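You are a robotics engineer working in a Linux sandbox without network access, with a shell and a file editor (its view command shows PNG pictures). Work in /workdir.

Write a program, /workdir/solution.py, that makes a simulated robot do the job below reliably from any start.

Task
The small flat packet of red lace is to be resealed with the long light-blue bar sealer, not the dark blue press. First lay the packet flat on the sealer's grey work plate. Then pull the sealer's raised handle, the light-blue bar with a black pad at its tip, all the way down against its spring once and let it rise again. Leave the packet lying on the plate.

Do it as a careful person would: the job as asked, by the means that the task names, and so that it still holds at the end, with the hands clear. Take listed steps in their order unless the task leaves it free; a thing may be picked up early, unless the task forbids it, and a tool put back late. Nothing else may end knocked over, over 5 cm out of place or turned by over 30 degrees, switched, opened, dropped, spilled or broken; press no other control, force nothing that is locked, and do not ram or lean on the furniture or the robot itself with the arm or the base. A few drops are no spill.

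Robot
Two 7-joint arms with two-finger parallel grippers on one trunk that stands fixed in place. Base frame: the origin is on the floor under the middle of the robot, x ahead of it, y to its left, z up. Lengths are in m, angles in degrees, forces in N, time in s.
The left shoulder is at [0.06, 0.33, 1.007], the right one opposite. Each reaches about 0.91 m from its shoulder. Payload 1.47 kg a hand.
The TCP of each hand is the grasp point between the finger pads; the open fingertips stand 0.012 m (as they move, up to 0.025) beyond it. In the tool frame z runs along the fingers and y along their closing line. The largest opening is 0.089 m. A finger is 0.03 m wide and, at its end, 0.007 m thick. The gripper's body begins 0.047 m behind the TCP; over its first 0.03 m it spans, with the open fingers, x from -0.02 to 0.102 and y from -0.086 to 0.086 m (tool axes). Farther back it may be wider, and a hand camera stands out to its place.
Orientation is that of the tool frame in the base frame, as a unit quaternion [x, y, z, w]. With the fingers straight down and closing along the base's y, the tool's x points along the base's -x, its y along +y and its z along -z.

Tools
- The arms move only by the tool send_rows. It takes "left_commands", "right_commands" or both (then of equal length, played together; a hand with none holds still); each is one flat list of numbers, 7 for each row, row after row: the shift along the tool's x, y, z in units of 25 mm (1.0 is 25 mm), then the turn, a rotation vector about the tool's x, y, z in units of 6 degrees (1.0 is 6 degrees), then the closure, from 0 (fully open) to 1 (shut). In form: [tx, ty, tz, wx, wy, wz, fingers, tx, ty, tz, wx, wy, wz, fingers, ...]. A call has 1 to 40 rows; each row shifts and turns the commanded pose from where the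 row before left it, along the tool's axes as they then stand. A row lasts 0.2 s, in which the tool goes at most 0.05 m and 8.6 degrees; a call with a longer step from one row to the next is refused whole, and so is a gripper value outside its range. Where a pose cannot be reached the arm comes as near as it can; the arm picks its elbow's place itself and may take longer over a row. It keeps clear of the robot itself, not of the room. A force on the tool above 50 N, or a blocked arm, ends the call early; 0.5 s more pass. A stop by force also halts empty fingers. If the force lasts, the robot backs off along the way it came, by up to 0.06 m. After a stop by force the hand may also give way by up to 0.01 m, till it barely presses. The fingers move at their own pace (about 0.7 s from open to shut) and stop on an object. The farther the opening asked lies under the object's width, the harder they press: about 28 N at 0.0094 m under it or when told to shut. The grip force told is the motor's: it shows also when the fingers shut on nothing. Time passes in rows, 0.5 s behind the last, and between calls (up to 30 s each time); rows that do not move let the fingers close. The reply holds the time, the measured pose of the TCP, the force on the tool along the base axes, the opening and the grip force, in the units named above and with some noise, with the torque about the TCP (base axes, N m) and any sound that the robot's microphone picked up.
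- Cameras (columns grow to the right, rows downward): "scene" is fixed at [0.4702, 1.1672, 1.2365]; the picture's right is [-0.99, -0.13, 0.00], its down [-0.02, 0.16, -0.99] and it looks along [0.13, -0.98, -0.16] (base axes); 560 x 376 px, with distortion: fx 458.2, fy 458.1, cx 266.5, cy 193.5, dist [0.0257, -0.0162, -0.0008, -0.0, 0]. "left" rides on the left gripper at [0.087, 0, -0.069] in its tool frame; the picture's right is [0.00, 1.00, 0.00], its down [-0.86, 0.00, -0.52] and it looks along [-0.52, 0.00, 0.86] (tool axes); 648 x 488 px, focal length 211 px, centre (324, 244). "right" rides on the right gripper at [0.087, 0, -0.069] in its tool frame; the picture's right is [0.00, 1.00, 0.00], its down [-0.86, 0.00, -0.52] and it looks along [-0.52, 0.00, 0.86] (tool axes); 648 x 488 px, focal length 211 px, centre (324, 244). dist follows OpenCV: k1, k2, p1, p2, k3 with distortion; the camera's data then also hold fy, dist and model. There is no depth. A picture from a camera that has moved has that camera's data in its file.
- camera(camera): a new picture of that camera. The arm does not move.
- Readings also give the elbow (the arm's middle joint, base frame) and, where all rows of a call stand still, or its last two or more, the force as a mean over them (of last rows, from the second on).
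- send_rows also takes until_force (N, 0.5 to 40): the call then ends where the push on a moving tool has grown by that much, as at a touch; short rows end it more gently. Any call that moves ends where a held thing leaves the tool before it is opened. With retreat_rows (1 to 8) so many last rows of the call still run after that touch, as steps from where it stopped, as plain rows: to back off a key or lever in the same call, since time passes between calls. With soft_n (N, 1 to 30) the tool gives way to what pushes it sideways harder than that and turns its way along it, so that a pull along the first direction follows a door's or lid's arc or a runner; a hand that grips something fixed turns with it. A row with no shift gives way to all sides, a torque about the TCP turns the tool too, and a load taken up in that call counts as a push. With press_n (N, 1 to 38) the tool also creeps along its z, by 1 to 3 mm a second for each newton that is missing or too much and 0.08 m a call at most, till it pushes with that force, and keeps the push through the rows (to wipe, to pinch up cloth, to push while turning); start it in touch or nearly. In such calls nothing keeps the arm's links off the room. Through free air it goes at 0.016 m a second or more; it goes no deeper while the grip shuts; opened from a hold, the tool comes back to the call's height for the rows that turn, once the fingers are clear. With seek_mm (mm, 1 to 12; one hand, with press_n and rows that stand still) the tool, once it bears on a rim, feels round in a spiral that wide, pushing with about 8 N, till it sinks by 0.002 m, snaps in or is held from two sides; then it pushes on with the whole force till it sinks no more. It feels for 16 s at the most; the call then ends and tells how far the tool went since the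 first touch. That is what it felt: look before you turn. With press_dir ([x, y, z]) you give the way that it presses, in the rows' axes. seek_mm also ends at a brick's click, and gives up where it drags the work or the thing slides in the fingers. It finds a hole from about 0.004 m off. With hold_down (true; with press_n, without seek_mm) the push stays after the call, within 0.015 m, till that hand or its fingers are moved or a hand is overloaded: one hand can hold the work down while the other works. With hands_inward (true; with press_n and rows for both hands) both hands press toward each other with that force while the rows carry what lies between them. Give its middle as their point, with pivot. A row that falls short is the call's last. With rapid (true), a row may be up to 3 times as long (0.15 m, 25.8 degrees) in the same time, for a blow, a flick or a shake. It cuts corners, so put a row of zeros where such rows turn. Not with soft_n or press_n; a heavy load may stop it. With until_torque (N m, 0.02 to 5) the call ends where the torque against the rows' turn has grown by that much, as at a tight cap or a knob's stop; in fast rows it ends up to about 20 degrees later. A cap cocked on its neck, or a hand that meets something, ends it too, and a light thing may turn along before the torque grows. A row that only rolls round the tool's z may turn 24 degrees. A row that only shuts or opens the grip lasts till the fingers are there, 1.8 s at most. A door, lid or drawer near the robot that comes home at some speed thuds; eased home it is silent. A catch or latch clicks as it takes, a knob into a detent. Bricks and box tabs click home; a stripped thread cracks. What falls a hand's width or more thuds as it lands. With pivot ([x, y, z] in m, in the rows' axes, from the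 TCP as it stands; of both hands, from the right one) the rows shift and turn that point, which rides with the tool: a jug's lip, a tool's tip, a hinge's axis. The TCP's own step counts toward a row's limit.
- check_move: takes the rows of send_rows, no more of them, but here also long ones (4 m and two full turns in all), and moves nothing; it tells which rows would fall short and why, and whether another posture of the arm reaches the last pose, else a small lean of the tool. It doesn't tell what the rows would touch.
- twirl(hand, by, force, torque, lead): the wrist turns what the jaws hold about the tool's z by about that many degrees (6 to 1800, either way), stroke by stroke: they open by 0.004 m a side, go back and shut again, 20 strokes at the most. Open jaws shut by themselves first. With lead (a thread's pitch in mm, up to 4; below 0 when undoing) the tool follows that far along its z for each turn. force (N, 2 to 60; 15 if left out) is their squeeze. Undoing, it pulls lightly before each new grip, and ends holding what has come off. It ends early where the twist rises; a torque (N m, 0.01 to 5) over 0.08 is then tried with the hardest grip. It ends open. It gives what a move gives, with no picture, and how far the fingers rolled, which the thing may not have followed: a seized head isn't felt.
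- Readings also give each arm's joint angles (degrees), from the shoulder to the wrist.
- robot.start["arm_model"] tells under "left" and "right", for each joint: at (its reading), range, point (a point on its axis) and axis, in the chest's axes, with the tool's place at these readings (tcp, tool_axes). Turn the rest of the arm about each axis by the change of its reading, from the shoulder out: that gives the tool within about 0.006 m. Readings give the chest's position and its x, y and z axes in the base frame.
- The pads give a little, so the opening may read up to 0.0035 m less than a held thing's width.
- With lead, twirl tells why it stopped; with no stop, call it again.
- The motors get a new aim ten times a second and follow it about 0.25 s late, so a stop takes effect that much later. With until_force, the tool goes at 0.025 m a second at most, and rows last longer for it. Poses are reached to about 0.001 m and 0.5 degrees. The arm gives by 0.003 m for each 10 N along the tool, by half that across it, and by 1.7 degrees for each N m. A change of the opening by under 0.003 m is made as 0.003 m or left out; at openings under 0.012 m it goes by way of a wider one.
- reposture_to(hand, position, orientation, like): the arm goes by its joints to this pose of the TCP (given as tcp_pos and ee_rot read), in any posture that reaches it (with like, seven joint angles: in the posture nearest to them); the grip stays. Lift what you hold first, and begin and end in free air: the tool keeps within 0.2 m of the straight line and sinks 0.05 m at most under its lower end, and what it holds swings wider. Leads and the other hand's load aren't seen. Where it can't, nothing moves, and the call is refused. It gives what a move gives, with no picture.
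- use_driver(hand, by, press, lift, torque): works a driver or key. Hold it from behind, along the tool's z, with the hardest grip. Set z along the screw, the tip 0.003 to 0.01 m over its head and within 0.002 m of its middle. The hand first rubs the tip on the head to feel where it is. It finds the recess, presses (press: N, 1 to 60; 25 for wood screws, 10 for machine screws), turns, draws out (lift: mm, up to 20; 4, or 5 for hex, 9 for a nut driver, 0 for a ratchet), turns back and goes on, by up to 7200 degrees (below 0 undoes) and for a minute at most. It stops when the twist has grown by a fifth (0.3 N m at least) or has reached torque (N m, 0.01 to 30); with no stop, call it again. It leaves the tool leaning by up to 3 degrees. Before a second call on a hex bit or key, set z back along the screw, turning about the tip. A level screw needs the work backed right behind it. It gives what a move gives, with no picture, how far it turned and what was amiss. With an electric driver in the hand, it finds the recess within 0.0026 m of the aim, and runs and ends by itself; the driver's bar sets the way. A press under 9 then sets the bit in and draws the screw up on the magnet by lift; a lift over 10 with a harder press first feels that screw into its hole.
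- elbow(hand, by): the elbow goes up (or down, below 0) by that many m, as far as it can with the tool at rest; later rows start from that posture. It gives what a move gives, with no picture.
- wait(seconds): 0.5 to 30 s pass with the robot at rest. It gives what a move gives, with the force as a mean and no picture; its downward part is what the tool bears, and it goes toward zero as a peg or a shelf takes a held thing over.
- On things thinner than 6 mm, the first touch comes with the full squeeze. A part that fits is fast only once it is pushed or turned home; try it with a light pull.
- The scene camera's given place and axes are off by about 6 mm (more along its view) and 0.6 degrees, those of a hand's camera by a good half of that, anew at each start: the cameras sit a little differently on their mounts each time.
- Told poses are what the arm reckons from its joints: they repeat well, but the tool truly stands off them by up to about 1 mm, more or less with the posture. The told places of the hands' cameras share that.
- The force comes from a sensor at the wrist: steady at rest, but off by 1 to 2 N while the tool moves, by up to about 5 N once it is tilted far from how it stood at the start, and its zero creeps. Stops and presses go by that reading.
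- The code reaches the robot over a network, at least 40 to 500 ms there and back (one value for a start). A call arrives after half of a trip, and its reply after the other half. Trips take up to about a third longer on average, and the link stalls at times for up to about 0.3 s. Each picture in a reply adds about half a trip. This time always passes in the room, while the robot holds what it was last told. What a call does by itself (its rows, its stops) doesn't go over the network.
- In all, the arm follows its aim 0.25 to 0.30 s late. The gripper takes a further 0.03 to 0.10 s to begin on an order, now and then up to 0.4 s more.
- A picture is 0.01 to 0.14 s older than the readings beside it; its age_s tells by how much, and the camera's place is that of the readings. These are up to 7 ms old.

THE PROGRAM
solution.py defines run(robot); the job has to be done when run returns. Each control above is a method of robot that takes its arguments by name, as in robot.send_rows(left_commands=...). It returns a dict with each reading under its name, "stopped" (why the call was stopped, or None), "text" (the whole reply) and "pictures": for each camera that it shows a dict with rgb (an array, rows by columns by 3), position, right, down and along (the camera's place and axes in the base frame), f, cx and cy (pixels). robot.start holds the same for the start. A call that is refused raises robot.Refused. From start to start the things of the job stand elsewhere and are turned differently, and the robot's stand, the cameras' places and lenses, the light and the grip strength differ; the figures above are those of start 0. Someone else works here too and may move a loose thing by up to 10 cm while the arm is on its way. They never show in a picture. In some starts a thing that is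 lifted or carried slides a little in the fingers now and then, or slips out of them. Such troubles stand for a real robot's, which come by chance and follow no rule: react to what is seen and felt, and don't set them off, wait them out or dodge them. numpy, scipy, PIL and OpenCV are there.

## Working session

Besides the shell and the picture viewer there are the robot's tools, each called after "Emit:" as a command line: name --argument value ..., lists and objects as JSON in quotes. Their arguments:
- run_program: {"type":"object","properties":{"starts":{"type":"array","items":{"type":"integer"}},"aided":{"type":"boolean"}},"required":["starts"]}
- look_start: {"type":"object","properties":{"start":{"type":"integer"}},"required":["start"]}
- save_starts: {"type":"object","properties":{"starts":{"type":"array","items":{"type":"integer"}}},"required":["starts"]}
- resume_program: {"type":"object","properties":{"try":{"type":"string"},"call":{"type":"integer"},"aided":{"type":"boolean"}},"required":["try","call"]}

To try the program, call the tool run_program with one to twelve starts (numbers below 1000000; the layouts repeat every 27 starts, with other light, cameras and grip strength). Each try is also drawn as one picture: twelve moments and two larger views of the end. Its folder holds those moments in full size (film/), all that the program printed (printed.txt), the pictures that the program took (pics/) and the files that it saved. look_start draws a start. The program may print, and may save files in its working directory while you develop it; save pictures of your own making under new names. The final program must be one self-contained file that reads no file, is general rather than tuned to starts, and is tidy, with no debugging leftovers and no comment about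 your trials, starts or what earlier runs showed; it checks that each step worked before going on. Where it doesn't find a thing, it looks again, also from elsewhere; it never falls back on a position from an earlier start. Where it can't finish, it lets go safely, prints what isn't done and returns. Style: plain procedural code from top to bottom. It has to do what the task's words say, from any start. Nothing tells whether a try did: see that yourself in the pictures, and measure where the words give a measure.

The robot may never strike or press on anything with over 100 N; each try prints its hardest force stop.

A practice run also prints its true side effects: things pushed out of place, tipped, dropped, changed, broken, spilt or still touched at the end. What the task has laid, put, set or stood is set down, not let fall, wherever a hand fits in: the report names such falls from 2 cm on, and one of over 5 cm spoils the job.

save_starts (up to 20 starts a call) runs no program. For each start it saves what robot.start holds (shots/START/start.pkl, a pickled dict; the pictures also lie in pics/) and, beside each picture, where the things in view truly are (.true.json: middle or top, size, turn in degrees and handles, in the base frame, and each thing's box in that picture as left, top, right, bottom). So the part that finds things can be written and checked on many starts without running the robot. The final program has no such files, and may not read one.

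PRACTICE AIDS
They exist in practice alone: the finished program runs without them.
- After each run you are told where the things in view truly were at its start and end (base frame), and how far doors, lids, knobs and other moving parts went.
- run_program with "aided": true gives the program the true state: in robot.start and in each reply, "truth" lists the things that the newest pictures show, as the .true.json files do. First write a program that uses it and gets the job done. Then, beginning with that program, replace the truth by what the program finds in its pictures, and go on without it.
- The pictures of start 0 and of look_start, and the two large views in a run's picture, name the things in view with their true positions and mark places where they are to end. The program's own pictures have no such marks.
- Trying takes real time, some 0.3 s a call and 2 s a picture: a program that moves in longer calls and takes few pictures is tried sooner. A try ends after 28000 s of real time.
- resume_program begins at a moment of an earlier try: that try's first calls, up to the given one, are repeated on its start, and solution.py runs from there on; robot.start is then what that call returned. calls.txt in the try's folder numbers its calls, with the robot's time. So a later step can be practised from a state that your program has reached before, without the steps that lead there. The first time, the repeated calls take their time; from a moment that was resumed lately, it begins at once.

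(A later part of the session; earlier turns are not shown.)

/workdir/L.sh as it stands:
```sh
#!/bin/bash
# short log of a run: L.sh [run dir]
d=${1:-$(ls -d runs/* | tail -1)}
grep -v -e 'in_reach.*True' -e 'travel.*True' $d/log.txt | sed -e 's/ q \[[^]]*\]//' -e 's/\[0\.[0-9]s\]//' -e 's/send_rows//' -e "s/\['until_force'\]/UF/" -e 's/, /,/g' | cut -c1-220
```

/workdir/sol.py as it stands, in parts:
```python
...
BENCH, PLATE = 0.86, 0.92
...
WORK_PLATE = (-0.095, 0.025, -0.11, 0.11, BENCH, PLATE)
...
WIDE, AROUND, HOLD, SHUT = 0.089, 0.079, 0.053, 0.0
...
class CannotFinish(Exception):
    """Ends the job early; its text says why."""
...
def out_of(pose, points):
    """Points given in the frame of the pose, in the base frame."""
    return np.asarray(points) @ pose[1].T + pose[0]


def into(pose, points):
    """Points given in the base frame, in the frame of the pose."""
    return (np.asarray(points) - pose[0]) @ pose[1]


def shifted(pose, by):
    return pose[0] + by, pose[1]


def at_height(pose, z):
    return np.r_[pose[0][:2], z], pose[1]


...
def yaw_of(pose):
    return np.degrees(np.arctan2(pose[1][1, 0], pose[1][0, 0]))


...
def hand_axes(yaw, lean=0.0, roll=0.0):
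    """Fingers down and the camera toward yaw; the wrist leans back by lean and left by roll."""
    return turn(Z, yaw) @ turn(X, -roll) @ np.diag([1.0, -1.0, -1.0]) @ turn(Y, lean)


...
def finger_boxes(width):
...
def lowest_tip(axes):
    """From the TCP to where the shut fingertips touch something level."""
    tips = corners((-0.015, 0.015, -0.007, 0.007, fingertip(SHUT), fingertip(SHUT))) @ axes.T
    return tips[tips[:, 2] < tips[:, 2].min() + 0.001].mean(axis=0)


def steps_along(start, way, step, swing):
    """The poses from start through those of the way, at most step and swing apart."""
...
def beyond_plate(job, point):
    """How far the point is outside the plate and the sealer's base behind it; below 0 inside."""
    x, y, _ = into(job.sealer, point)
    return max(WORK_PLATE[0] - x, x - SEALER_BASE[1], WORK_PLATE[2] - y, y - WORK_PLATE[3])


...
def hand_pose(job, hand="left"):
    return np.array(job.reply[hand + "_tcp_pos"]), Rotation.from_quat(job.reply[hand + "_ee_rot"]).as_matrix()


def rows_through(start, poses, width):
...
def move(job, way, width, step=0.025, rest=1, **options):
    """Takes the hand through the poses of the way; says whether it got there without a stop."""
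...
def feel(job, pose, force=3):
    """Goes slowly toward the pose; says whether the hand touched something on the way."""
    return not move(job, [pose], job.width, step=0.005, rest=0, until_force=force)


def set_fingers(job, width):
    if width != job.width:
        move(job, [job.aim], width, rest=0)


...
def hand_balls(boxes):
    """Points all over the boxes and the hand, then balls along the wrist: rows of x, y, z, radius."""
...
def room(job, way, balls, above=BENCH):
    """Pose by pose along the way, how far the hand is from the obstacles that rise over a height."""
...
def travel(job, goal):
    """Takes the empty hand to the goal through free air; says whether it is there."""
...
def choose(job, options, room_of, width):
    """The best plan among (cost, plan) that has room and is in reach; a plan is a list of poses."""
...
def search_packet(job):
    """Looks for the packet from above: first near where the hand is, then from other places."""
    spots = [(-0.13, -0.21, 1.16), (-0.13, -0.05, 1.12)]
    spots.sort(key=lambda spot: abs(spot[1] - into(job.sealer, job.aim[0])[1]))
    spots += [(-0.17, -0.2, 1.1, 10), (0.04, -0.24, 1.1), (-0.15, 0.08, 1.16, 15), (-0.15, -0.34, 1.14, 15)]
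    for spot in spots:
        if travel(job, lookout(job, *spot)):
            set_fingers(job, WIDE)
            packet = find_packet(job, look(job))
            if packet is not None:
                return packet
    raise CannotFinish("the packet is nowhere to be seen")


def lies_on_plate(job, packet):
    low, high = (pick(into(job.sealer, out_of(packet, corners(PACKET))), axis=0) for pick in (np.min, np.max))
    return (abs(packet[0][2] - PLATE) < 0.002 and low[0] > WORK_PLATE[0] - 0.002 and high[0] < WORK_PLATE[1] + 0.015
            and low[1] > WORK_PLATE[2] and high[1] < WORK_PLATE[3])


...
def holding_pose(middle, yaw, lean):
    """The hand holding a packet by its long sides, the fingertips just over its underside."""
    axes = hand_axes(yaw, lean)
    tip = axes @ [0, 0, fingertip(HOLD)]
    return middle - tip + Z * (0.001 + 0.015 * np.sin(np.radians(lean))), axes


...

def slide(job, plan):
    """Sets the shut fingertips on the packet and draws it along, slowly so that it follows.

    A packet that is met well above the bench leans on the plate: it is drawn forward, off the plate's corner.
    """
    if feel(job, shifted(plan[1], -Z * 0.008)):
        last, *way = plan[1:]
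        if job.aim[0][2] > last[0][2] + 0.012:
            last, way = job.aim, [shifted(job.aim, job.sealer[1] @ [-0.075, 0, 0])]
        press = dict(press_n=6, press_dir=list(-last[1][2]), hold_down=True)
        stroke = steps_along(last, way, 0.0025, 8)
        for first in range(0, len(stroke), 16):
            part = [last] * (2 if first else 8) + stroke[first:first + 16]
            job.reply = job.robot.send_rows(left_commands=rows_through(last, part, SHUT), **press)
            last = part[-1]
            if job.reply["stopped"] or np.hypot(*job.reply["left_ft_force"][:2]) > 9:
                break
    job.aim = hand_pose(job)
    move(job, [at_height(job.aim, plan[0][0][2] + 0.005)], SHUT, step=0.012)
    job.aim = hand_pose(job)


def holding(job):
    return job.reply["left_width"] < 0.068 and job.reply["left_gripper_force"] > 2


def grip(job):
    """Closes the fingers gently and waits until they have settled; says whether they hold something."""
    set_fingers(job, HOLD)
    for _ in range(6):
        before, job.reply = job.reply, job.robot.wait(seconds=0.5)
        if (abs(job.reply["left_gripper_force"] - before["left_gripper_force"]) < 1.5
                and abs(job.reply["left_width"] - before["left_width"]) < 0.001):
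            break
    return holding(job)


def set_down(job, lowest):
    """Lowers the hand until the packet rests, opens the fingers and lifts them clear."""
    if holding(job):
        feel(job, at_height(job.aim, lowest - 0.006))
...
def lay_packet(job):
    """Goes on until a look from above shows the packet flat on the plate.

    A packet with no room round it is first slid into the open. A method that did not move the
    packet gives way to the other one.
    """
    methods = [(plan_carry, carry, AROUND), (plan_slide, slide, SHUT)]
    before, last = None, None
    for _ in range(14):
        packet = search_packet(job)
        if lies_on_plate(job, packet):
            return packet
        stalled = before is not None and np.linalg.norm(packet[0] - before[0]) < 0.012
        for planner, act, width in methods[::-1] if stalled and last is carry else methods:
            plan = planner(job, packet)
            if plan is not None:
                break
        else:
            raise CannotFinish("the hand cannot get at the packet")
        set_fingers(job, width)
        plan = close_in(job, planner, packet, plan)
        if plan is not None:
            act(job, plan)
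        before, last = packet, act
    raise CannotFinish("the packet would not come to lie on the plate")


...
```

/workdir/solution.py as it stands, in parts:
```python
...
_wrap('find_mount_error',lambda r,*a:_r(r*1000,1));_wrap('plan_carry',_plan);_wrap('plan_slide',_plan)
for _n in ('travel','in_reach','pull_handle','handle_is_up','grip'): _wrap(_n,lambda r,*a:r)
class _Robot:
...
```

```bash
cd /workdir && ./L.sh runs/021_start63 | sed -e 's/STOP stopped in/STOP/' | sed -n 8,42p | cut -c1-200; echo; for d in 020_start50 021_start54 019_start36 020_start36; do [ -d runs/$d ] && (echo == $d; ./L.sh runs/$d | grep -e find_packet -e STOP -e plan_ -e grip | cut -c1-200| head -14); done
```

```text
  find_press err [0.1,-1.1,0.0] -1.2
t 14.2  n=2  p [0.4012,0.3184,1.1595] F [0.3,0.0,0.5] w 0.0888 g 0   
  find_packet at [-0.249,-0.224,0.86] yaw -76 err [3.0,1.0,0.0] 0.1
  plan_carry ('yaw -76 lean 9 roll -0',[[-0.25,-0.221,0.885],[-0.25,-0.221,0.921],[-0.108,-0.246,0.921],[-0.111,-0.25,0.963],[-0.029,-0.0,0.963],[-0.029,-0.0,0.945]])
t 17.0  n=1  p [0.4012,0.3184,1.1596] F [0.3,0.0,0.5] w 0.0789 g 0   
t 20.4  n=12  p [0.2808,0.3027,0.935] F [-0.1,0.2,0.2] w 0.0789 g 0   
  find_packet at [-0.252,-0.226,0.86] yaw -76 err [1.0,-0.0,0.0] 0.0
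  plan_carry ('yaw -76 lean 9 roll -0',[[-0.253,-0.222,0.885],[-0.253,-0.222,0.921],[-0.108,-0.246,0.921],[-0.111,-0.25,0.963],[-0.029,-0.0,0.963],[-0.029,-0.0,0.945]])
t 23.2  n=2  p [0.2786,0.3018,0.9353] F [0.1,-0.1,0.5] w 0.0789 g 0   
t 26.4  n=11 UF p [0.2786,0.3021,0.8852] F [0.2,-0.6,0.5] w 0.0789 g 0   
t 28.5  n=1  p [0.2789,0.3023,0.8874] F [-0.3,-0.3,3.1] w 0.0545 g 6   
t 30.0 wait n=0  p [0.279,0.3023,0.8874] F [-0.5,-0.4,3.3] w 0.0545 g 6   
  grip True
t 38.8  n=40  p [0.462,0.4203,0.9639] F [0.0,0.0,0.2] w 0.0520 g 0  STOP row 40 (left hand): the held thing left the tool; the commanded pose is now the measured one 
t 40.4  n=1  p [0.462,0.4206,0.9638] F [0.1,-0.1,0.5] w 0.0789 g 0   
t 42.6  n=6  p [0.4615,0.4207,1.0144] F [-0.2,0.0,0.2] w 0.0789 g 0   
t 45.0  n=7  p [0.3953,0.4786,1.1203] F [0.5,0.1,-0.1] w 0.0789 g 0   
t 46.4  n=1  p [0.3955,0.4785,1.1204] F [0.4,0.1,-0.1] w 0.0888 g 0   
  find_packet None TRUE [-0.069,-0.165,0.896] tilt 31 yaw 38.0
t 50.0  n=8  p [0.4008,0.3187,1.1599] F [0.2,-0.2,0.4] w 0.0888 g 0   
  find_packet at [-0.065,-0.16,0.86] yaw -49 TRUE [-0.069,-0.165,0.896] tilt 31 yaw 38.0 err [4.0,5.0,-31.0] 4.7
  plan_carry None
  plan_slide ('yaw -4 lean 14 roll 15',[[-0.057,-0.16,0.899],[-0.099,-0.25,0.899]])
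t 53.5  n=1  p [0.4007,0.3189,1.1598] F [0.2,-0.3,0.4] w 0.0000 g 18   
t 56.7  n=11  p [0.4722,0.3699,0.9439] F [0.2,-0.3,0.1] w 0.0000 g 19   
  find_packet at [-0.075,-0.163,0.86] yaw -46 TRUE [-0.069,-0.165,0.896] tilt 31 yaw 38.0 err [-6.0,1.0,-31.0] 7.9
  plan_slide ('yaw -4 lean 14 roll 15',[[-0.067,-0.163,0.899],[-0.099,-0.25,0.899]])
t 59.4  n=2  p [0.4621,0.3676,0.944] F [0.2,-0.3,0.1] w 0.0000 g 18   
t 61.2  n=11 UF p [0.4623,0.3677,0.9363] F [0.3,-0.6,0.9] w 0.0000 g 18  STOP row 3 (left hand): the force on the tool changed by as much as was asked; the commanded pose now li 
t 62.8  n=3  p [0.4623,0.368,0.9495] F [-0.1,0.0,0.0] w 0.0000 g 18   
t 65.9  n=10  p [0.4016,0.3181,1.1605] F [-0.1,-0.1,0.0] w 0.0000 g 18   
t 67.8  n=1  p [0.4012,0.3184,1.1598] F [-0.1,-0.2,0.1] w 0.0888 g 0   
  find_packet at [-0.063,-0.159,0.86] yaw -51 TRUE [-0.069,-0.166,0.896] tilt 31 yaw 38.0 err [6.0,6.0,-31.0] 3.3
  plan_carry None
  plan_slide ('yaw -4 lean 14 roll 15',[[-0.055,-0.16,0.899],[-0.099,-0.25,0.899]])

== 020_start50
  find_packet at [-0.179,-0.267,0.86] yaw -76 err [5.0,-0.0,0.0] -0.3
  plan_carry ('yaw -76 lean 0 roll -0',[[-0.179,-0.267,0.883],[-0.179,-0.267,0.919],[-0.108,-0.25,0.919],[-0.108,-0.25,0.961],[-0.029,-0.04,0.961],[-0.029,-0.04,0.943]])
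  find_packet at [-0.183,-0.269,0.86] yaw -76 err [1.0,-2.0,0.0] -0.3
  plan_carry ('yaw -76 lean 0 roll -0',[[-0.183,-0.269,0.883],[-0.183,-0.269,0.919],[-0.108,-0.25,0.919],[-0.108,-0.25,0.961],[-0.029,-0.04,0.961],[-0.029,-0.04,0.943]])
  grip True
t 24.7  n=40  p [0.4735,0.2164,0.9247] F [-0.2,0.0,-0.2] w 0.0524 g 0  STOP stopped in row 12 (left hand): the held thing left the tool; the commanded pose is now the measured one 
  find_packet at [-0.113,-0.25,0.86] yaw -76 err [5.0,-1.0,0.0] -0.4
  plan_carry ('yaw -76 lean 0 roll -0',[[-0.113,-0.25,0.883],[-0.113,-0.25,0.919],[-0.108,-0.25,0.919],[-0.108,-0.25,0.961],[-0.029,-0.04,0.961],[-0.029,-0.04,0.943]])
  find_packet at [-0.116,-0.252,0.86] yaw -76 err [2.0,-3.0,0.0] -0.4
  plan_carry ('yaw -76 lean 0 roll -0',[[-0.116,-0.252,0.883],[-0.116,-0.252,0.919],[-0.108,-0.25,0.919],[-0.108,-0.25,0.961],[-0.029,-0.04,0.961],[-0.029,-0.04,0.943]])
  grip True
t 52.1  n=5 UF p [0.5703,0.4194,0.9431] F [0.5,-0.2,0.1] w 0.0547 g 6  STOP stopped in row 5 (left hand): the force on the tool changed by as much as was asked; the commanded pose now li 
  find_packet at [-0.026,-0.041,0.92] yaw 0 err [4.0,-1.0,1.0] 0.8
  find_packet at [-0.027,-0.041,0.92] yaw 0 err [3.0,-1.0,1.0] 0.7
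== 021_start54
  find_packet at [-0.233,-0.237,0.86] yaw 3 err [2.0,2.0,0.0] -1.4
  plan_carry ('yaw 3 lean 9 roll -0',[[-0.237,-0.237,0.885],[-0.237,-0.237,0.921],[-0.11,-0.25,0.921],[-0.11,-0.249,0.963],[-0.029,0.0,0.963],[-0.029,0.0,0.945]])
  find_packet at [-0.233,-0.238,0.86] yaw 5 err [2.0,0.0,0.0] 0.7
  plan_carry ('yaw 5 lean 9 roll -0',[[-0.236,-0.239,0.885],[-0.236,-0.239,0.921],[-0.11,-0.25,0.921],[-0.11,-0.249,0.963],[-0.029,0.0,0.963],[-0.029,0.0,0.945]])
  grip True
t 30.1  n=34  p [0.5748,0.2416,0.9327] F [0.1,-0.1,0.0] w 0.0526 g 0  STOP stopped in row 13 (left hand): the held thing left the tool; the commanded pose is now the measured one 
  find_packet at [-0.142,-0.245,0.86] yaw 5 err [1.0,1.0,0.0] -0.6
  plan_carry ('yaw 5 lean 9 roll -0',[[-0.145,-0.245,0.885],[-0.145,-0.245,0.921],[-0.11,-0.25,0.921],[-0.11,-0.249,0.963],[-0.029,0.0,0.963],[-0.029,0.0,0.945]])
  find_packet at [-0.141,-0.246,0.86] yaw 5 err [2.0,-0.0,0.0] -0.7
  plan_carry ('yaw 5 lean 9 roll -0',[[-0.144,-0.246,0.885],[-0.144,-0.246,0.921],[-0.11,-0.25,0.921],[-0.11,-0.249,0.963],[-0.029,0.0,0.963],[-0.029,0.0,0.945]])
  grip True
t 59.2  n=5 UF p [0.6817,0.4821,0.9468] F [-0.6,-0.3,0.9] w 0.0542 g 6  STOP stopped in row 5 (left hand): the force on the tool changed by as much as was asked; the commanded pose now li 
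  find_packet at [-0.029,-0.0,0.92] yaw -0 err [0.0,-1.0,1.0] -0.6
  find_packet at [-0.029,0.0,0.92] yaw -0 err [0.0,-1.0,1.0] -0.4
== 019_start36
  find_packet at [-0.249,-0.224,0.86] yaw -76 err [3.0,-0.0,0.0] 0.6
  plan_carry ('yaw -76 lean 0 roll -0',[[-0.249,-0.224,0.883],[-0.249,-0.224,0.919],[-0.107,-0.25,0.919],[-0.107,-0.25,0.961],[-0.029,-0.04,0.961],[-0.029,-0.04,0.943]])
  find_packet at [-0.251,-0.225,0.86] yaw -75 err [1.0,-1.0,0.0] 0.9
  plan_carry ('yaw -75 lean 0 roll -0',[[-0.251,-0.225,0.883],[-0.251,-0.225,0.919],[-0.107,-0.25,0.919],[-0.107,-0.25,0.961],[-0.029,-0.04,0.961],[-0.029,-0.04,0.943]])
  grip True
t 32.5  n=40  p [0.3721,0.2846,0.9192] F [0.1,-0.1,-0.3] w 0.0521 g 0  STOP stopped in row 10 (left hand): the held thing left the tool; the commanded pose is now the measured one 
  find_packet at [-0.206,-0.232,0.86] yaw -75 err [2.0,-2.0,0.0] 0.7
  plan_carry ('yaw -75 lean 0 roll -0',[[-0.206,-0.232,0.883],[-0.206,-0.232,0.919],[-0.107,-0.25,0.919],[-0.107,-0.25,0.961],[-0.029,-0.04,0.961],[-0.029,-0.04,0.943]])
  find_packet at [-0.208,-0.233,0.86] yaw -75 err [-0.0,-2.0,0.0] 0.1
  plan_carry ('yaw -75 lean 0 roll -0',[[-0.208,-0.233,0.883],[-0.208,-0.233,0.919],[-0.107,-0.25,0.919],[-0.107,-0.25,0.961],[-0.029,-0.04,0.961],[-0.029,-0.04,0.943]])
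  grip True
t 69.6  n=5 UF p [0.4946,0.4906,0.943] F [-0.6,0.3,0.0] w 0.0547 g 6  STOP stopped in row 5 (left hand): the force on the tool changed by as much as was asked; the commanded pose now li 
  find_packet at [-0.029,-0.042,0.92] yaw 0 err [1.0,-1.0,1.0] 0.3
  find_packet at [-0.029,-0.041,0.92] yaw -0 err [2.0,-1.0,1.0] 0.0
```

```bash
cd /workdir && cp sol.py sol_v023.py && python3 - <<'EOF'
s=open('sol.py').read()
old=s[s.index('def slide(job, plan):'):s.index('def holding(job):')]
new='''def slide(job, plan):
    """Sets the shut fingertips on the packet and draws it along, slowly so that it follows."""
    if feel(job, shifted(plan[1], -Z * 0.008)):
        press = dict(press_n=6, press_dir=list(-plan[1][1][2]), hold_down=True)
        stroke, last = steps_along(plan[1], plan[2:], 0.0025, 8), plan[1]
        for first in range(0, len(stroke), 16):
            part = [last] * (2 if first else 8) + stroke[first:first + 16]
            job.reply = job.robot.send_rows(left_commands=rows_through(last, part, SHUT), **press)
            last = part[-1]
            if job.reply["stopped"] or np.hypot(*job.reply["left_ft_force"][:2]) > 9:
                break
    job.aim = hand_pose(job)
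    move(job, [at_height(job.aim, plan[0][0][2] + 0.005)], SHUT, step=0.012)
    job.aim = hand_pose(job)


def may_lean(job, packet):
    """Whether the packet, as seen or not seen, may have slipped out so that it leans on the plate's edge."""
    if job.let_go_at is None or abs(beyond_plate(job, job.let_go_at)) > 0.06:
        return False
    return packet is None or (packet[0][2] == BENCH and beyond_plate(job, packet[0]) < 0.065)


def brush_off(job, near):
    """Strokes from the plate out over its right edge, so that a packet leaning there comes to lie flat."""
    x, edge = np.clip(into(job.sealer, near)[0], WORK_PLATE[0] + 0.005, -0.035), WORK_PLATE[2]
    track = out_of(job.sealer, [[x, edge + 0.045, PLATE + 0.06], [x, edge + 0.045, PLATE + 0.003],
                                [x, edge - 0.014, PLATE + 0.003], [x, edge - 0.055, BENCH + 0.03]])
    options = []
    for lean in (0, 10, 20, 30, 45):
        axes = hand_axes(yaw_of(job.sealer), lean)
        options.append((lean, [(point, axes) for point in track - lowest_tip(axes)]))
    balls = hand_balls(finger_boxes(SHUT))
    plan = choose(job, options, lambda plan: room(job, plan, balls, PLATE).min(), SHUT)
    set_fingers(job, SHUT)
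    if plan is not None and travel(job, plan[0]):
        move(job, plan[1:], SHUT, step=0.005, rest=0, until_force=6)
        move(job, [at_height(job.aim, plan[0][0][2])], SHUT, step=0.012)


'''
s=s.replace(old,new)
s=s.replace('''    """Looks for the packet from above: first near where the hand is, then from other places."""''',
'''    """Looks for the packet from above: first near where the hand is, then from other places. Or None."""''')
s=s.replace('''                return packet
    raise CannotFinish("the packet is nowhere to be seen")
''','''                return packet
    return None
''')
s=s.replace('''        packet = search_packet(job)
        if lies_on_plate(job, packet):
''','''        packet = search_packet(job)
        if last is not brush_off and may_lean(job, packet):
            brush_off(job, job.let_go_at if packet is None else packet[0])
            last = brush_off
            continue
        if packet is None:
            raise CannotFinish("the packet is nowhere to be seen")
        if lies_on_plate(job, packet):
''')
open('sol.py','w').write(s)
EOF
sed -i "s/for _n in ('travel',/for _n in ('brush_off','travel',/" dbg.txt
cat sol.py dbg.txt drop2.txt > solution.py; python3 -c "import ast;ast.parse(open('solution.py').read())"
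python3 - <<'EOF'
import json,glob
for s in range(27):
    f=glob.glob('/workdir/shots/%d/pics/*.true.json'%s)
    for g in f:
        T=json.load(open(g))
        T=T if isinstance(T,list) else T.get('things',T)
        j=[t for t in T if t['name']=='sealer jaw']
        if j: print(s,j[0]['top'][:2],end='; ');break
EOF
```

```text
0 [0.712, 0.477]; 1 [0.489, 0.549]; 2 [0.521, 0.514]; 3 [0.471, 0.55]; 4 [0.495, 0.509]; 5 [0.493, 0.563]; 6 [0.577, 0.478]; 7 [0.555, 0.495]; 8 [0.537, 0.566]; 9 [0.523, 0.532]; 10 [0.665, 0.576]; 11 [0.495, 0.525]; 12 [0.641, 0.503]; 13 [0.575, 0.46]; 14 [0.554, 0.491]; 15 [0.576, 0.437]; 16 [0.515, 0.442]; 17 [0.457, 0.493]; 18 [0.5, 0.562]; 19 [0.589, 0.497]; 20 [0.518, 0.606]; 21 [0.473, 0.516]; 22 [0.468, 0.51]; 23 [0.599, 0.457]; 24 [0.532, 0.528]; 25 [0.49, 0.51]; 26 [0.511, 0.525]; 
```

Emit:
run_program --starts '[22,24,7,0]' --aided true

```text
start 22: the program ran to its end; ended at 113 s after 70 calls; force stops 0; side effects: none; picture: runs/024_start22/film.png
truly, at the start (base frame, m): lace pack middle [0.297, 0.236, 0.865], turned 97.0 degrees; sealer jaw top [0.468, 0.51, 0.92], turned -87.0 degrees; impulse sealer bar middle [0.532, 0.532, 0.99], turned to -0.0 degrees (shut 0.0, open 18.0); hot foil press lever middle [0.528, 0.097, 1.234], turned to -0.0 degrees (shut 0.0, open 62.0); hot foil press ram middle [0.5, 0.096, 1.0], slid to -0.0 (shut -0.002, open 0.058); leather tag middle [0.318, 0.046, 0.862], turned -77.0 degrees; leather tag middle [0.313, 0.136, 0.862], turned -82.0 degrees; hot foil press power switch middle [0.546, -0.009, 0.937], slid to 0.0 (shut 0.0, open 0.016); taped kraft box middle [0.257, 0.443, 0.875], turned -83.0 degrees; embossing folder middle [0.378, -0.271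, 0.909], turned to -0.0 degrees (shut 0.0, open 80.0); embossing roller sliding bed middle [0.385, -0.271, 0.897], slid to 0.0 (shut 0.0, open 0.285)
truly, at the end (base frame, m): lace pack middle [0.441, 0.511, 0.924], turned 93.0 degrees; sealer jaw top [0.468, 0.51, 0.92], turned -87.0 degrees; impulse sealer bar middle [0.532, 0.532, 0.99], turned to -0.0 degrees (shut 0.0, open 18.0); taped kraft box middle [0.257, 0.443, 0.875], turned -83.0 degrees; impulse sealer timer dial middle [0.491, 0.361, 0.9], turned to 0.0 degrees (shut 0.0, open 120.0); taped kraft box middle [0.25, 0.568, 0.875], turned -79.0 degrees; impulse sealer middle [0.474, 0.495, 0.912], turned -87.0 degrees; embossing folder middle [0.378, -0.271, 0.909], turned to -0.0 degrees (shut 0.0, open 80.0); embossing roller sliding bed middle [0.385, -0.271, 0.897], slid to 0.0 (shut 0.0, open 0.285); embossing roller crank middle [0.533, -0.423, 1.003], turned to 0.0 degrees (shut 0.0, open 360.0); rubber stamp middle [0.243, 0.703, 0.899], turned -97.0 degrees; embossing roller roller middle [0.525, -0.264, 0.936], turned to 0.0 degrees (shut 0.0, open 360.0); hot foil press ram middle [0.5, 0.096, 1.0], slid to -0.0 (shut -0.002, open 0.058); leather tag middle [0.313, 0.136, 0.862], turned -82.0 degrees; hot foil press lever middle [0.528, 0.097, 1.234], turned to -0.0 degrees (shut 0.0, open 62.0); impulse sealer cord middle [0.69, 0.48, 0.882]
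truly, parts that move: impulse sealer bar turns from 0 (shut) to 18 (open) degrees: -0 at the start, -0 to 18 on the way, -0 at the end; hot foil press lever turns from 0 (shut) to 62 (open) degrees: -0 at the start, -0 to -0 on the way, -0 at the end; hot foil press ram slides from -2 (shut) to 58 (open) mm: -0 at the start, -0 to -0 on the way, -0 at the end; hot foil press power switch slides from 0 (shut) to 16 (open) mm: 0 at the start, 0 to 0 on the way, 0 at the end; embossing folder turns from 0 (shut) to 80 (open) degrees: -0 at the start, -0 to -0 on the way, -0 at the end; embossing roller sliding bed slides from 0 (shut) to 285 (open) mm: 0 at the start, 0 to 0 on the way, 0 at the end; embossing roller crank turns from 0 (shut) to 360 (open) degrees: 0 at the start, 0 to 0 on the way, 0 at the end; embossing roller roller turns from 0 (shut) to 360 (open) degrees: 0 at the start, 0 to 0 on the way, 0 at the end
['Done: the packet lies on the plate; the handle went down once and is up again.']

start 24: the program ran to its end; ended at 173 s after 102 calls; force stops 0; side effects: none; picture: runs/024_start24/film.png
truly, at the start (base frame, m): lace pack middle [0.342, 0.321, 0.865], turned -101.0 degrees; sealer jaw top [0.532, 0.528, 0.92], turned -88.0 degrees; impulse sealer bar middle [0.596, 0.549, 0.99], turned to -0.0 degrees (shut 0.0, open 18.0); hot foil press lever middle [0.581, 0.115, 1.234], turned to -0.0 degrees (shut 0.0, open 62.0); hot foil press ram middle [0.554, 0.114, 1.0], slid to -0.0 (shut -0.002, open 0.058); leather tag middle [0.37, 0.069, 0.862], turned -78.0 degrees; leather tag middle [0.367, 0.159, 0.862], turned -83.0 degrees; hot foil press power switch middle [0.597, 0.008, 0.937], slid to 0.0 (shut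 0.0, open 0.016); embossing folder middle [0.422, -0.25, 0.909], turned to -0.0 degrees (shut 0.0, open 80.0); taped kraft box middle [0.319, 0.467, 0.875], turned -84.0 degrees; embossing roller sliding bed middle [0.429, -0.25, 0.897], slid to 0.0 (shut 0.0, open 0.285)
truly, at the end (base frame, m): lace pack middle [0.504, 0.53, 0.924], turned 91.0 degrees; sealer jaw top [0.532, 0.529, 0.92], turned -88.0 degrees; impulse sealer bar middle [0.596, 0.549, 0.99], turned to -0.0 degrees (shut 0.0, open 18.0); taped kraft box middle [0.319, 0.467, 0.875], turned -84.0 degrees; impulse sealer timer dial middle [0.551, 0.379, 0.9], turned to 0.0 degrees (shut 0.0, open 120.0); taped kraft box middle [0.315, 0.592, 0.875], turned -80.0 degrees; impulse sealer middle [0.537, 0.514, 0.912], turned -88.0 degrees; embossing folder middle [0.422, -0.25, 0.909], turned to -0.0 degrees (shut 0.0, open 80.0); embossing roller sliding bed middle [0.429, -0.25, 0.897], slid to 0.0 (shut 0.0, open 0.285); rubber stamp middle [0.311, 0.727, 0.899], turned -98.0 degrees; embossing roller crank middle [0.574, -0.405, 1.003], turned to 0.0 degrees (shut 0.0, open 360.0); embossing roller roller middle [0.569, -0.246, 0.936], turned to 0.0 degrees (shut 0.0, open 360.0); leather tag middle [0.367, 0.159, 0.862], turned -83.0 degrees; hot foil press ram middle [0.554, 0.114, 1.0], slid to -0.0 (shut -0.002, open 0.058); hot foil press lever middle [0.581, 0.115, 1.234], turned to -0.0 degrees (shut 0.0, open 62.0); impulse sealer cord middle [0.753, 0.493, 0.882]
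truly, parts that move: impulse sealer bar turns from 0 (shut) to 18 (open) degrees: -0 at the start, -0 to 18 on the way, -0 at the end; hot foil press lever turns from 0 (shut) to 62 (open) degrees: -0 at the start, -0 to -0 on the way, -0 at the end; hot foil press ram slides from -2 (shut) to 58 (open) mm: -0 at the start, -0 to -0 on the way, -0 at the end; hot foil press power switch slides from 0 (shut) to 16 (open) mm: 0 at the start, 0 to 0 on the way, 0 at the end; embossing folder turns from 0 (shut) to 80 (open) degrees: -0 at the start, -0 to -0 on the way, -0 at the end; embossing roller sliding bed slides from 0 (shut) to 285 (open) mm: 0 at the start, 0 to 0 on the way, 0 at the end; embossing roller crank turns from 0 (shut) to 360 (open) degrees: 0 at the start, 0 to 0 on the way, 0 at the end; embossing roller roller turns from 0 (shut) to 360 (open) degrees: 0 at the start, 0 to 0 on the way, 0 at the end
['Done: the packet lies on the plate; the handle went down once and is up again.']

start 7: the program ran to its end; ended at 241 s after 147 calls; force stops 0; side effects: none; picture: runs/024_start7/film.png
truly, at the start (base frame, m): lace pack middle [0.304, 0.312, 0.865], turned -128.0 degrees; sealer jaw top [0.555, 0.495, 0.92], turned -94.0 degrees; impulse sealer bar middle [0.621, 0.509, 0.99], turned to -0.0 degrees (shut 0.0, open 18.0); hot foil press lever middle [0.566, 0.078, 1.234], turned to -0.0 degrees (shut 0.0, open 62.0); hot foil press ram middle [0.538, 0.08, 1.0], slid to -0.0 (shut -0.002, open 0.058); leather tag middle [0.351, 0.052, 0.862], turned -84.0 degrees; leather tag middle [0.357, 0.141, 0.862], turned -89.0 degrees; hot foil press power switch middle [0.572, -0.03, 0.937], slid to 0.0 (shut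 0.0, open 0.016); embossing folder middle [0.374, -0.27, 0.909], turned to -0.0 degrees (shut 0.0, open 80.0); embossing roller sliding bed middle [0.381, -0.271, 0.897], slid to 0.0 (shut 0.0, open 0.285); embossing roller roller middle [0.521, -0.28, 0.936], turned to 0.0 degrees (shut 0.0, open 360.0)
truly, at the end (base frame, m): lace pack middle [0.48, 0.363, 0.903], turned 176.0 degrees; sealer jaw top [0.555, 0.495, 0.92], turned -94.0 degrees; impulse sealer bar middle [0.621, 0.509, 0.99], turned to -0.0 degrees (shut 0.0, open 18.0); taped kraft box middle [0.337, 0.453, 0.875], turned -90.0 degrees; impulse sealer timer dial middle [0.56, 0.344, 0.9], turned to 0.0 degrees (shut 0.0, open 120.0); taped kraft box middle [0.345, 0.578, 0.875], turned -86.0 degrees; impulse sealer middle [0.559, 0.479, 0.912], turned -94.0 degrees; embossing folder middle [0.374, -0.27, 0.909], turned to -0.0 degrees (shut 0.0, open 80.0); embossing roller crank middle [0.51, -0.439, 1.003], turned to 0.0 degrees (shut 0.0, open 360.0); embossing roller sliding bed middle [0.381, -0.271, 0.897], slid to 0.0 (shut 0.0, open 0.285); rubber stamp middle [0.353, 0.713, 0.899], turned -104.0 degrees; embossing roller roller middle [0.521, -0.28, 0.936], turned to 0.0 degrees (shut 0.0, open 360.0); leather tag middle [0.357, 0.141, 0.862], turned -89.0 degrees; hot foil press ram middle [0.538, 0.08, 1.0], slid to -0.0 (shut -0.002, open 0.058); hot foil press lever middle [0.566, 0.078, 1.234], turned to -0.0 degrees (shut 0.0, open 62.0); impulse sealer cord middle [0.772, 0.439, 0.882]
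truly, parts that move: impulse sealer bar turns from 0 (shut) to 18 (open) degrees: -0 at the start, -0 to -0 on the way, -0 at the end; hot foil press lever turns from 0 (shut) to 62 (open) degrees: -0 at the start, -0 to -0 on the way, -0 at the end; hot foil press ram slides from -2 (shut) to 58 (open) mm: -0 at the start, -0 to -0 on the way, -0 at the end; hot foil press power switch slides from 0 (shut) to 16 (open) mm: 0 at the start, 0 to 0 on the way, 0 at the end; embossing folder turns from 0 (shut) to 80 (open) degrees: -0 at the start, -0 to -0 on the way, -0 at the end; embossing roller sliding bed slides from 0 (shut) to 285 (open) mm: 0 at the start, 0 to 0 on the way, 0 at the end; embossing roller roller turns from 0 (shut) to 360 (open) degrees: 0 at the start, 0 to 0 on the way, 0 at the end; embossing roller crank turns from 0 (shut) to 360 (open) degrees: 0 at the start, 0 to 0 on the way, 0 at the end
['Not done: laying the packet on the plate, pulling the handle down and letting it rise (the packet would not come to lie on the plate).']

start 0: the program ran to its end; ended at 160 s after 96 calls; force stops 0; side effects: none; picture: runs/024_start0/film.png
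truly, at the start (base frame, m): lace pack middle [0.453, 0.266, 0.865], turned -92.0 degrees; sealer jaw top [0.712, 0.477, 0.92], turned -95.0 degrees; impulse sealer bar middle [0.779, 0.49, 0.99], turned to -0.0 degrees (shut 0.0, open 18.0); leather tag middle [0.497, 0.039, 0.862], turned -85.0 degrees; hot foil press lever middle [0.713, 0.06, 1.234], turned to -0.0 degrees (shut 0.0, open 62.0); leather tag middle [0.506, 0.129, 0.862], turned -90.0 degrees; hot foil press ram middle [0.685, 0.063, 1.0], slid to -0.0 (shut -0.002, open 0.058)
truly, at the end (base frame, m): lace pack middle [0.683, 0.48, 0.924], turned -96.0 degrees; sealer jaw top [0.712, 0.477, 0.92], turned -95.0 degrees; impulse sealer bar middle [0.779, 0.49, 0.99], turned to -0.0 degrees (shut 0.0, open 18.0); taped kraft box middle [0.493, 0.441, 0.875], turned -91.0 degrees; impulse sealer timer dial middle [0.714, 0.326, 0.9], turned to 0.0 degrees (shut 0.0, open 120.0); taped kraft box middle [0.505, 0.566, 0.875], turned -87.0 degrees; impulse sealer middle [0.716, 0.461, 0.912], turned -95.0 degrees; rubber stamp middle [0.517, 0.7, 0.899], turned -105.0 degrees; embossing folder middle [0.512, -0.283, 0.909], turned to -0.0 degrees (shut 0.0, open 80.0); embossing roller sliding bed middle [0.519, -0.284, 0.897], slid to 0.0 (shut 0.0, open 0.285); leather tag middle [0.506, 0.129, 0.862], turned -90.0 degrees; hot foil press ram middle [0.685, 0.063, 1.0], slid to -0.0 (shut -0.002, open 0.058); hot foil press lever middle [0.713, 0.06, 1.234], turned to -0.0 degrees (shut 0.0, open 62.0); impulse sealer cord middle [0.928, 0.416, 0.882]; parcel scale tare button middle [0.766, 0.743, 0.879], slid to -0.0 (shut 0.0, open 0.002); embossing roller crank middle [0.644, -0.455,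 1.003], turned to 0.0 degrees (shut 0.0, open 360.0)
truly, parts that move: impulse sealer bar turns from 0 (shut) to 18 (open) degrees: -0 at the start, -0 to 18 on the way, -0 at the end; hot foil press lever turns from 0 (shut) to 62 (open) degrees: -0 at the start, -0 to -0 on the way, -0 at the end; hot foil press ram slides from -2 (shut) to 58 (open) mm: -0 at the start, -0 to -0 on the way, -0 at the end; embossing folder turns from 0 (shut) to 80 (open) degrees: -0 at the start, -0 to -0 on the way, -0 at the end; embossing roller sliding bed slides from 0 (shut) to 285 (open) mm: 0 at the start, 0 to 0 on the way, 0 at the end; embossing roller crank turns from 0 (shut) to 360 (open) degrees: 0 at the start, 0 to 0 on the way, 0 at the end; impulse sealer timer dial turns from 0 (shut) to 120 (open) degrees: 0 at the start, 0 to 0 on the way, 0 at the end; hot foil press power switch slides from 0 (shut) to 16 (open) mm: 0 at the start, 0 to 0 on the way, 0 at the end
['Done: the packet lies on the plate; the handle went down once and is up again.']
```

```bash
cd /workdir && for s in 22 24 7 0; do echo == $s; ./L.sh runs/024_start$s | sed -n '/grip True/,$p' | grep -e find_packet -e UF -e brush -e plan_ -e grip | sed -e 's/STOP.*/STOP/' -e 's/w 0.0000 g 2.//' | cut -c1-120 | uniq | head -22; done
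```

```text
== 22
  grip True
  find_packet at [-0.067,-0.124,0.86] yaw -50 TRUE [-0.072,-0.135,0.908] tilt 48 yaw 35.0 err [5.0,11.0,-43.0] 8.6
t 45.0  n=35 UF p [0.4234,0.3451,0.9151] F [-0.1,0.2,0.1]    
  brush_off None
  find_packet at [-0.156,-0.191,0.86] yaw -49 err [4.0,2.0,0.0] 0.8
  plan_carry ('yaw -49 lean 9 roll -0',[[-0.158,-0.188,0.885],[-0.158,-0.188,0.921],[-0.112,-0.247,0.921],[-0.114,-0.25,
  find_packet at [-0.158,-0.193,0.86] yaw -50 err [2.0,-0.0,0.0] 0.4
  plan_carry ('yaw -50 lean 9 roll -0',[[-0.16,-0.191,0.885],[-0.16,-0.191,0.921],[-0.112,-0.247,0.921],[-0.114,-0.25,0.
t 59.8  n=11 UF p [0.3216,0.313,0.8856] F [0.1,-0.1,0.2] w 0.0788 g 0   
  grip True
t 72.2  n=5 UF p [0.4398,0.5112,0.9453] F [-0.1,0.0,0.5] w 0.0549 g 5  STOP
  find_packet at [-0.026,0.001,0.92] yaw 0 err [2.0,1.0,1.0] 0.6
  find_packet at [-0.026,0.001,0.92] yaw -0 err [3.0,1.0,1.0] 0.2
== 24
  grip True
  find_packet at [-0.064,-0.14,0.86] yaw -78 TRUE [-0.067,-0.149,0.9] tilt 40 yaw -171.0 err [3.0,9.0,-35.0] 3.8
t 65.7  n=35 UF p [0.4808,0.3637,0.9154] F [-0.5,0.4,-0.2]    
  brush_off None
  find_packet at [-0.065,-0.158,0.86] yaw -89 err [1.0,2.0,0.0] -1.7
  plan_carry None
  plan_slide ('yaw -4 lean 14 roll 15',[[-0.056,-0.158,0.899],[-0.1,-0.25,0.899]])
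  find_packet at [-0.062,-0.159,0.86] yaw -88 err [3.0,1.0,0.0] -0.8
  plan_slide ('yaw -4 lean 14 roll 15',[[-0.054,-0.16,0.899],[-0.1,-0.25,0.899]])
t 82.5  n=14 UF p [0.479,0.3698,0.8983] F [-0.6,1.1,0.1] w 0.0000 g 19  STOP
  find_packet at [-0.105,-0.244,0.86] yaw 89 err [2.0,1.0,0.0] -3.4
  plan_carry ('yaw 89 lean 9 roll -0',[[-0.105,-0.248,0.885],[-0.105,-0.248,0.921],[-0.108,-0.254,0.921],[-0.112,-0.25,0
  find_packet at [-0.107,-0.244,0.86] yaw -87 err [-0.0,1.0,0.0] -0.0
  plan_carry ('yaw 93 lean 9 roll -0',[[-0.107,-0.247,0.885],[-0.107,-0.247,0.921],[-0.108,-0.254,0.921],[-0.112,-0.25,0
t 110.9  n=11 UF p [0.4293,0.2809,0.8852] F [0.1,0.0,-0.1] w 0.0788 g 0   
  grip True
t 125.0  n=5 UF p [0.5015,0.5298,0.9459] F [-0.5,0.4,0.4] w 0.0548 g 4  STOP
  find_packet at [-0.026,0.001,0.92] yaw -0 err [0.0,0.0,1.0] 0.1
  find_packet at [-0.026,0.001,0.92] yaw 1 err [1.0,0.0,1.0] 1.3
== 7
  grip True
  find_packet None TRUE [-0.067,-0.133,0.905] tilt 53 yaw 176.0
  find_packet at [-0.06,-0.12,0.86] yaw 86 TRUE [-0.067,-0.133,0.905] tilt 53 yaw 176.0 err [8.0,12.0,-40.0] -3.6
t 52.1  n=35 UF p [0.4964,0.3713,0.948] F [-0.2,0.2,-0.2]   STOP
  brush_off None
  find_packet None TRUE [-0.067,-0.134,0.905] tilt 53 yaw 176.0
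  find_packet at [-0.059,-0.122,0.86] yaw 85 TRUE [-0.067,-0.134,0.905] tilt 53 yaw 176.0 err [8.0,12.0,-40.0] -4.2
  plan_carry None
  plan_slide[1.8s] ('yaw -16 lean 26 roll 30',[[-0.06,-0.15,0.899],[-0.109,-0.277,0.899]])
  find_packet None TRUE [-0.067,-0.134,0.905] tilt 53 yaw 176.0
  find_packet at [-0.063,-0.124,0.86] yaw 90 TRUE [-0.067,-0.134,0.905] tilt 53 yaw 176.0 err [4.0,10.0,-40.0] 0.2
t 83.2  n=35 UF p [0.4935,0.3698,0.9474] F [0.2,0.1,0.4]   STOP
  brush_off None
  find_packet None TRUE [-0.067,-0.134,0.905] tilt 53 yaw 176.0
  find_packet at [-0.062,-0.122,0.86] yaw -89 TRUE [-0.067,-0.134,0.905] tilt 53 yaw 176.0 err [6.0,12.0,-40.0] 1.0
  plan_carry None
  plan_slide[1.3s] ('yaw -8 lean 13 roll 30',[[-0.069,-0.149,0.898],[-0.116,-0.277,0.898]])
  find_packet None TRUE [-0.067,-0.134,0.905] tilt 53 yaw 176.0
  find_packet at [-0.062,-0.122,0.86] yaw -90 TRUE [-0.067,-0.134,0.905] tilt 53 yaw 176.0 err [5.0,12.0,-40.0] 0.4
t 119.1  n=35 UF p [0.4944,0.3701,0.947] F [0.4,0.3,1.1] w 0.0000 g 19  STOP
  brush_off None
  find_packet None TRUE [-0.067,-0.133,0.905] tilt 53 yaw 176.0
== 0
  grip True
  find_packet at [-0.07,-0.152,0.86] yaw 54 TRUE [-0.07,-0.156,0.898] tilt 33 yaw -39.0 err [1.0,4.0,-33.0] -3.2
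t 50.6  n=35 UF p [0.6362,0.3171,0.9151] F [0.4,0.2,0.4]    
  brush_off None
  find_packet at [-0.07,-0.168,0.86] yaw 48 err [-1.0,-1.0,0.0] 0.7
  plan_carry ('yaw 48 lean 9 roll -0',[[-0.073,-0.17,0.885],[-0.073,-0.17,0.963],[-0.029,0.0,0.963],[-0.029,0.0,0.945]])
  find_packet at [-0.069,-0.166,0.86] yaw 47 err [1.0,-0.0,0.0] -0.7
  plan_carry ('yaw 47 lean 9 roll -0',[[-0.071,-0.169,0.885],[-0.071,-0.169,0.963],[-0.029,0.0,0.963],[-0.029,0.0,0.945]
t 69.1  n=11 UF p [0.6246,0.3147,0.8853] F [0.1,-0.3,0.3] w 0.0787 g 0   
  grip True
  find_packet at [-0.095,-0.183,0.86] yaw 50 err [1.0,-1.0,0.0] -1.9
  plan_carry ('yaw 50 lean 0 roll -0',[[-0.095,-0.183,0.883],[-0.095,-0.183,0.919],[-0.108,-0.249,0.919],[-0.108,-0.249,
  find_packet at [-0.094,-0.182,0.86] yaw 51 err [2.0,-0.0,0.0] -0.4
  plan_carry ('yaw 51 lean 9 roll -0',[[-0.096,-0.185,0.885],[-0.096,-0.185,0.963],[-0.029,0.0,0.963],[-0.029,0.0,0.945]
t 90.7  n=11 UF p [0.5977,0.3012,0.8847] F [-0.2,-0.3,0.0] w 0.0787 g 0   
  grip True
t 100.0  n=5 UF p [0.6821,0.478,0.9453] F [-0.1,-0.2,0.6] w 0.0549 g 5  STOP
  find_packet at [-0.027,-0.001,0.92] yaw -0 err [1.0,-2.0,1.0] 0.1
  find_packet at [-0.028,-0.001,0.92] yaw 1 err [1.0,-3.0,1.0] 1.0
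  find_packet at [-0.028,-0.001,0.92] yaw 2 err [0.0,-3.0,1.0] 2.4
```

```bash
cd /workdir && python3 - <<'EOF'
s=open('sol.py').read()
old=s[s.index('def brush_off(job, near):'):s.index('    options = []\n    for lean in (0, 10, 20, 30, 45):')]
new='''def brush_off(job, near):
    """Strokes slantwise out over the plate's right edge, so that a packet leaning there comes to lie flat."""
    crossing = np.r_[np.clip(into(job.sealer, near)[0], WORK_PLATE[0] + 0.01, -0.035), WORK_PLATE[2], PLATE]
    track = out_of(job.sealer, crossing + [[0.04, 0.045, 0.06], [0.04, 0.045, 0.003],
                                           [-0.01, -0.014, 0.003], [-0.045, -0.055, -0.03]])
'''
s=s.replace(old,new)
open('sol.py','w').write(s)
EOF
cat > drop3.txt <<'EOF'

class _Again(Exception): pass
_carry=carry;_n=[0];_lay=lay_packet
def carry(job,plan):
    if _n[0]>=7: return _carry(job,plan)
    if feel(job, plan[1]):
        return move(job, [plan[0]], AROUND, step=0.012)
    if not grip(job): return set_down(job,plan[1][0][2])
    _n[0]+=1
    rng=_S.setdefault('rng',np.random.default_rng(int(job.robot.start['pictures']['left']['rgb'].sum())))
    dy=rng.choice([0,0,0,25,-25,45,-45,70,-70,88,-88]);v=rng.uniform(-.135,-.112) if dy==0 else rng.uniform(-.15,-.12)
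    if _n[0]==1 and abs(_S['T']['sealer jaw']['top'][0]-.555)<.002: v,dy=-.13,-85
    print('  DROP %.3f %d'%(v,dy))
    lean=np.degrees(np.arcsin(plan[1][1][2,0]))
    p=at_height(holding_pose(out_of(job.sealer,[-.07,v,0]),yaw_of(job.sealer)+dy,abs(lean)),plan[-2][0][2])
    move(job,plan[2:-2]+[p],HOLD,step=0.015)
    set_fingers(job,AROUND);job.let_go_at=job.aim[0];move(job,[shifted(job.aim,Z*.05)],AROUND)
    raise _Again
def lay_packet(job):
    while True:
        try: return _lay(job)
        except _Again: pass
EOF
cat > D.py <<'EOF'
import sys,glob,re
for d in sorted(glob.glob('runs/%s_*'%sys.argv[1])):
    out=['\n'+d];prev=None
    for l in open(d+'/log.txt'):
        l=l.strip();o=None
        if l.startswith('DROP'): o='\n  '+l
        elif l.startswith('find_packet'):
            m=re.search(r'TRUE (\[.*?\]) tilt (\S+)',l);a=re.search(r'at (\[.*?\])',l)
            o=('?' if 'None' in l else '')+(('t%s%s'%(m[2],m[1])) if m else 'flat'+a[1])
        elif l.startswith('brush_off'): o='BRUSH'
        elif 'press_n' in l: o='slide'
        elif l.startswith('grip'): o='grip'+l[-5:]
        elif 'one:' in l: o=l[:140]
        elif 'STOP' in l and 'as much as' not in l: o='STOP'+l[l.index('STOP')+4:][:70]
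        if o and o!=prev: out.append(o.replace(', ',','))
        prev=o or prev
    print(' '.join(out))
EOF
cat sol.py dbg.txt drop3.txt > solution.py; python3 -c "import ast;ast.parse(open('solution.py').read())"
```

```text
(no output)
```

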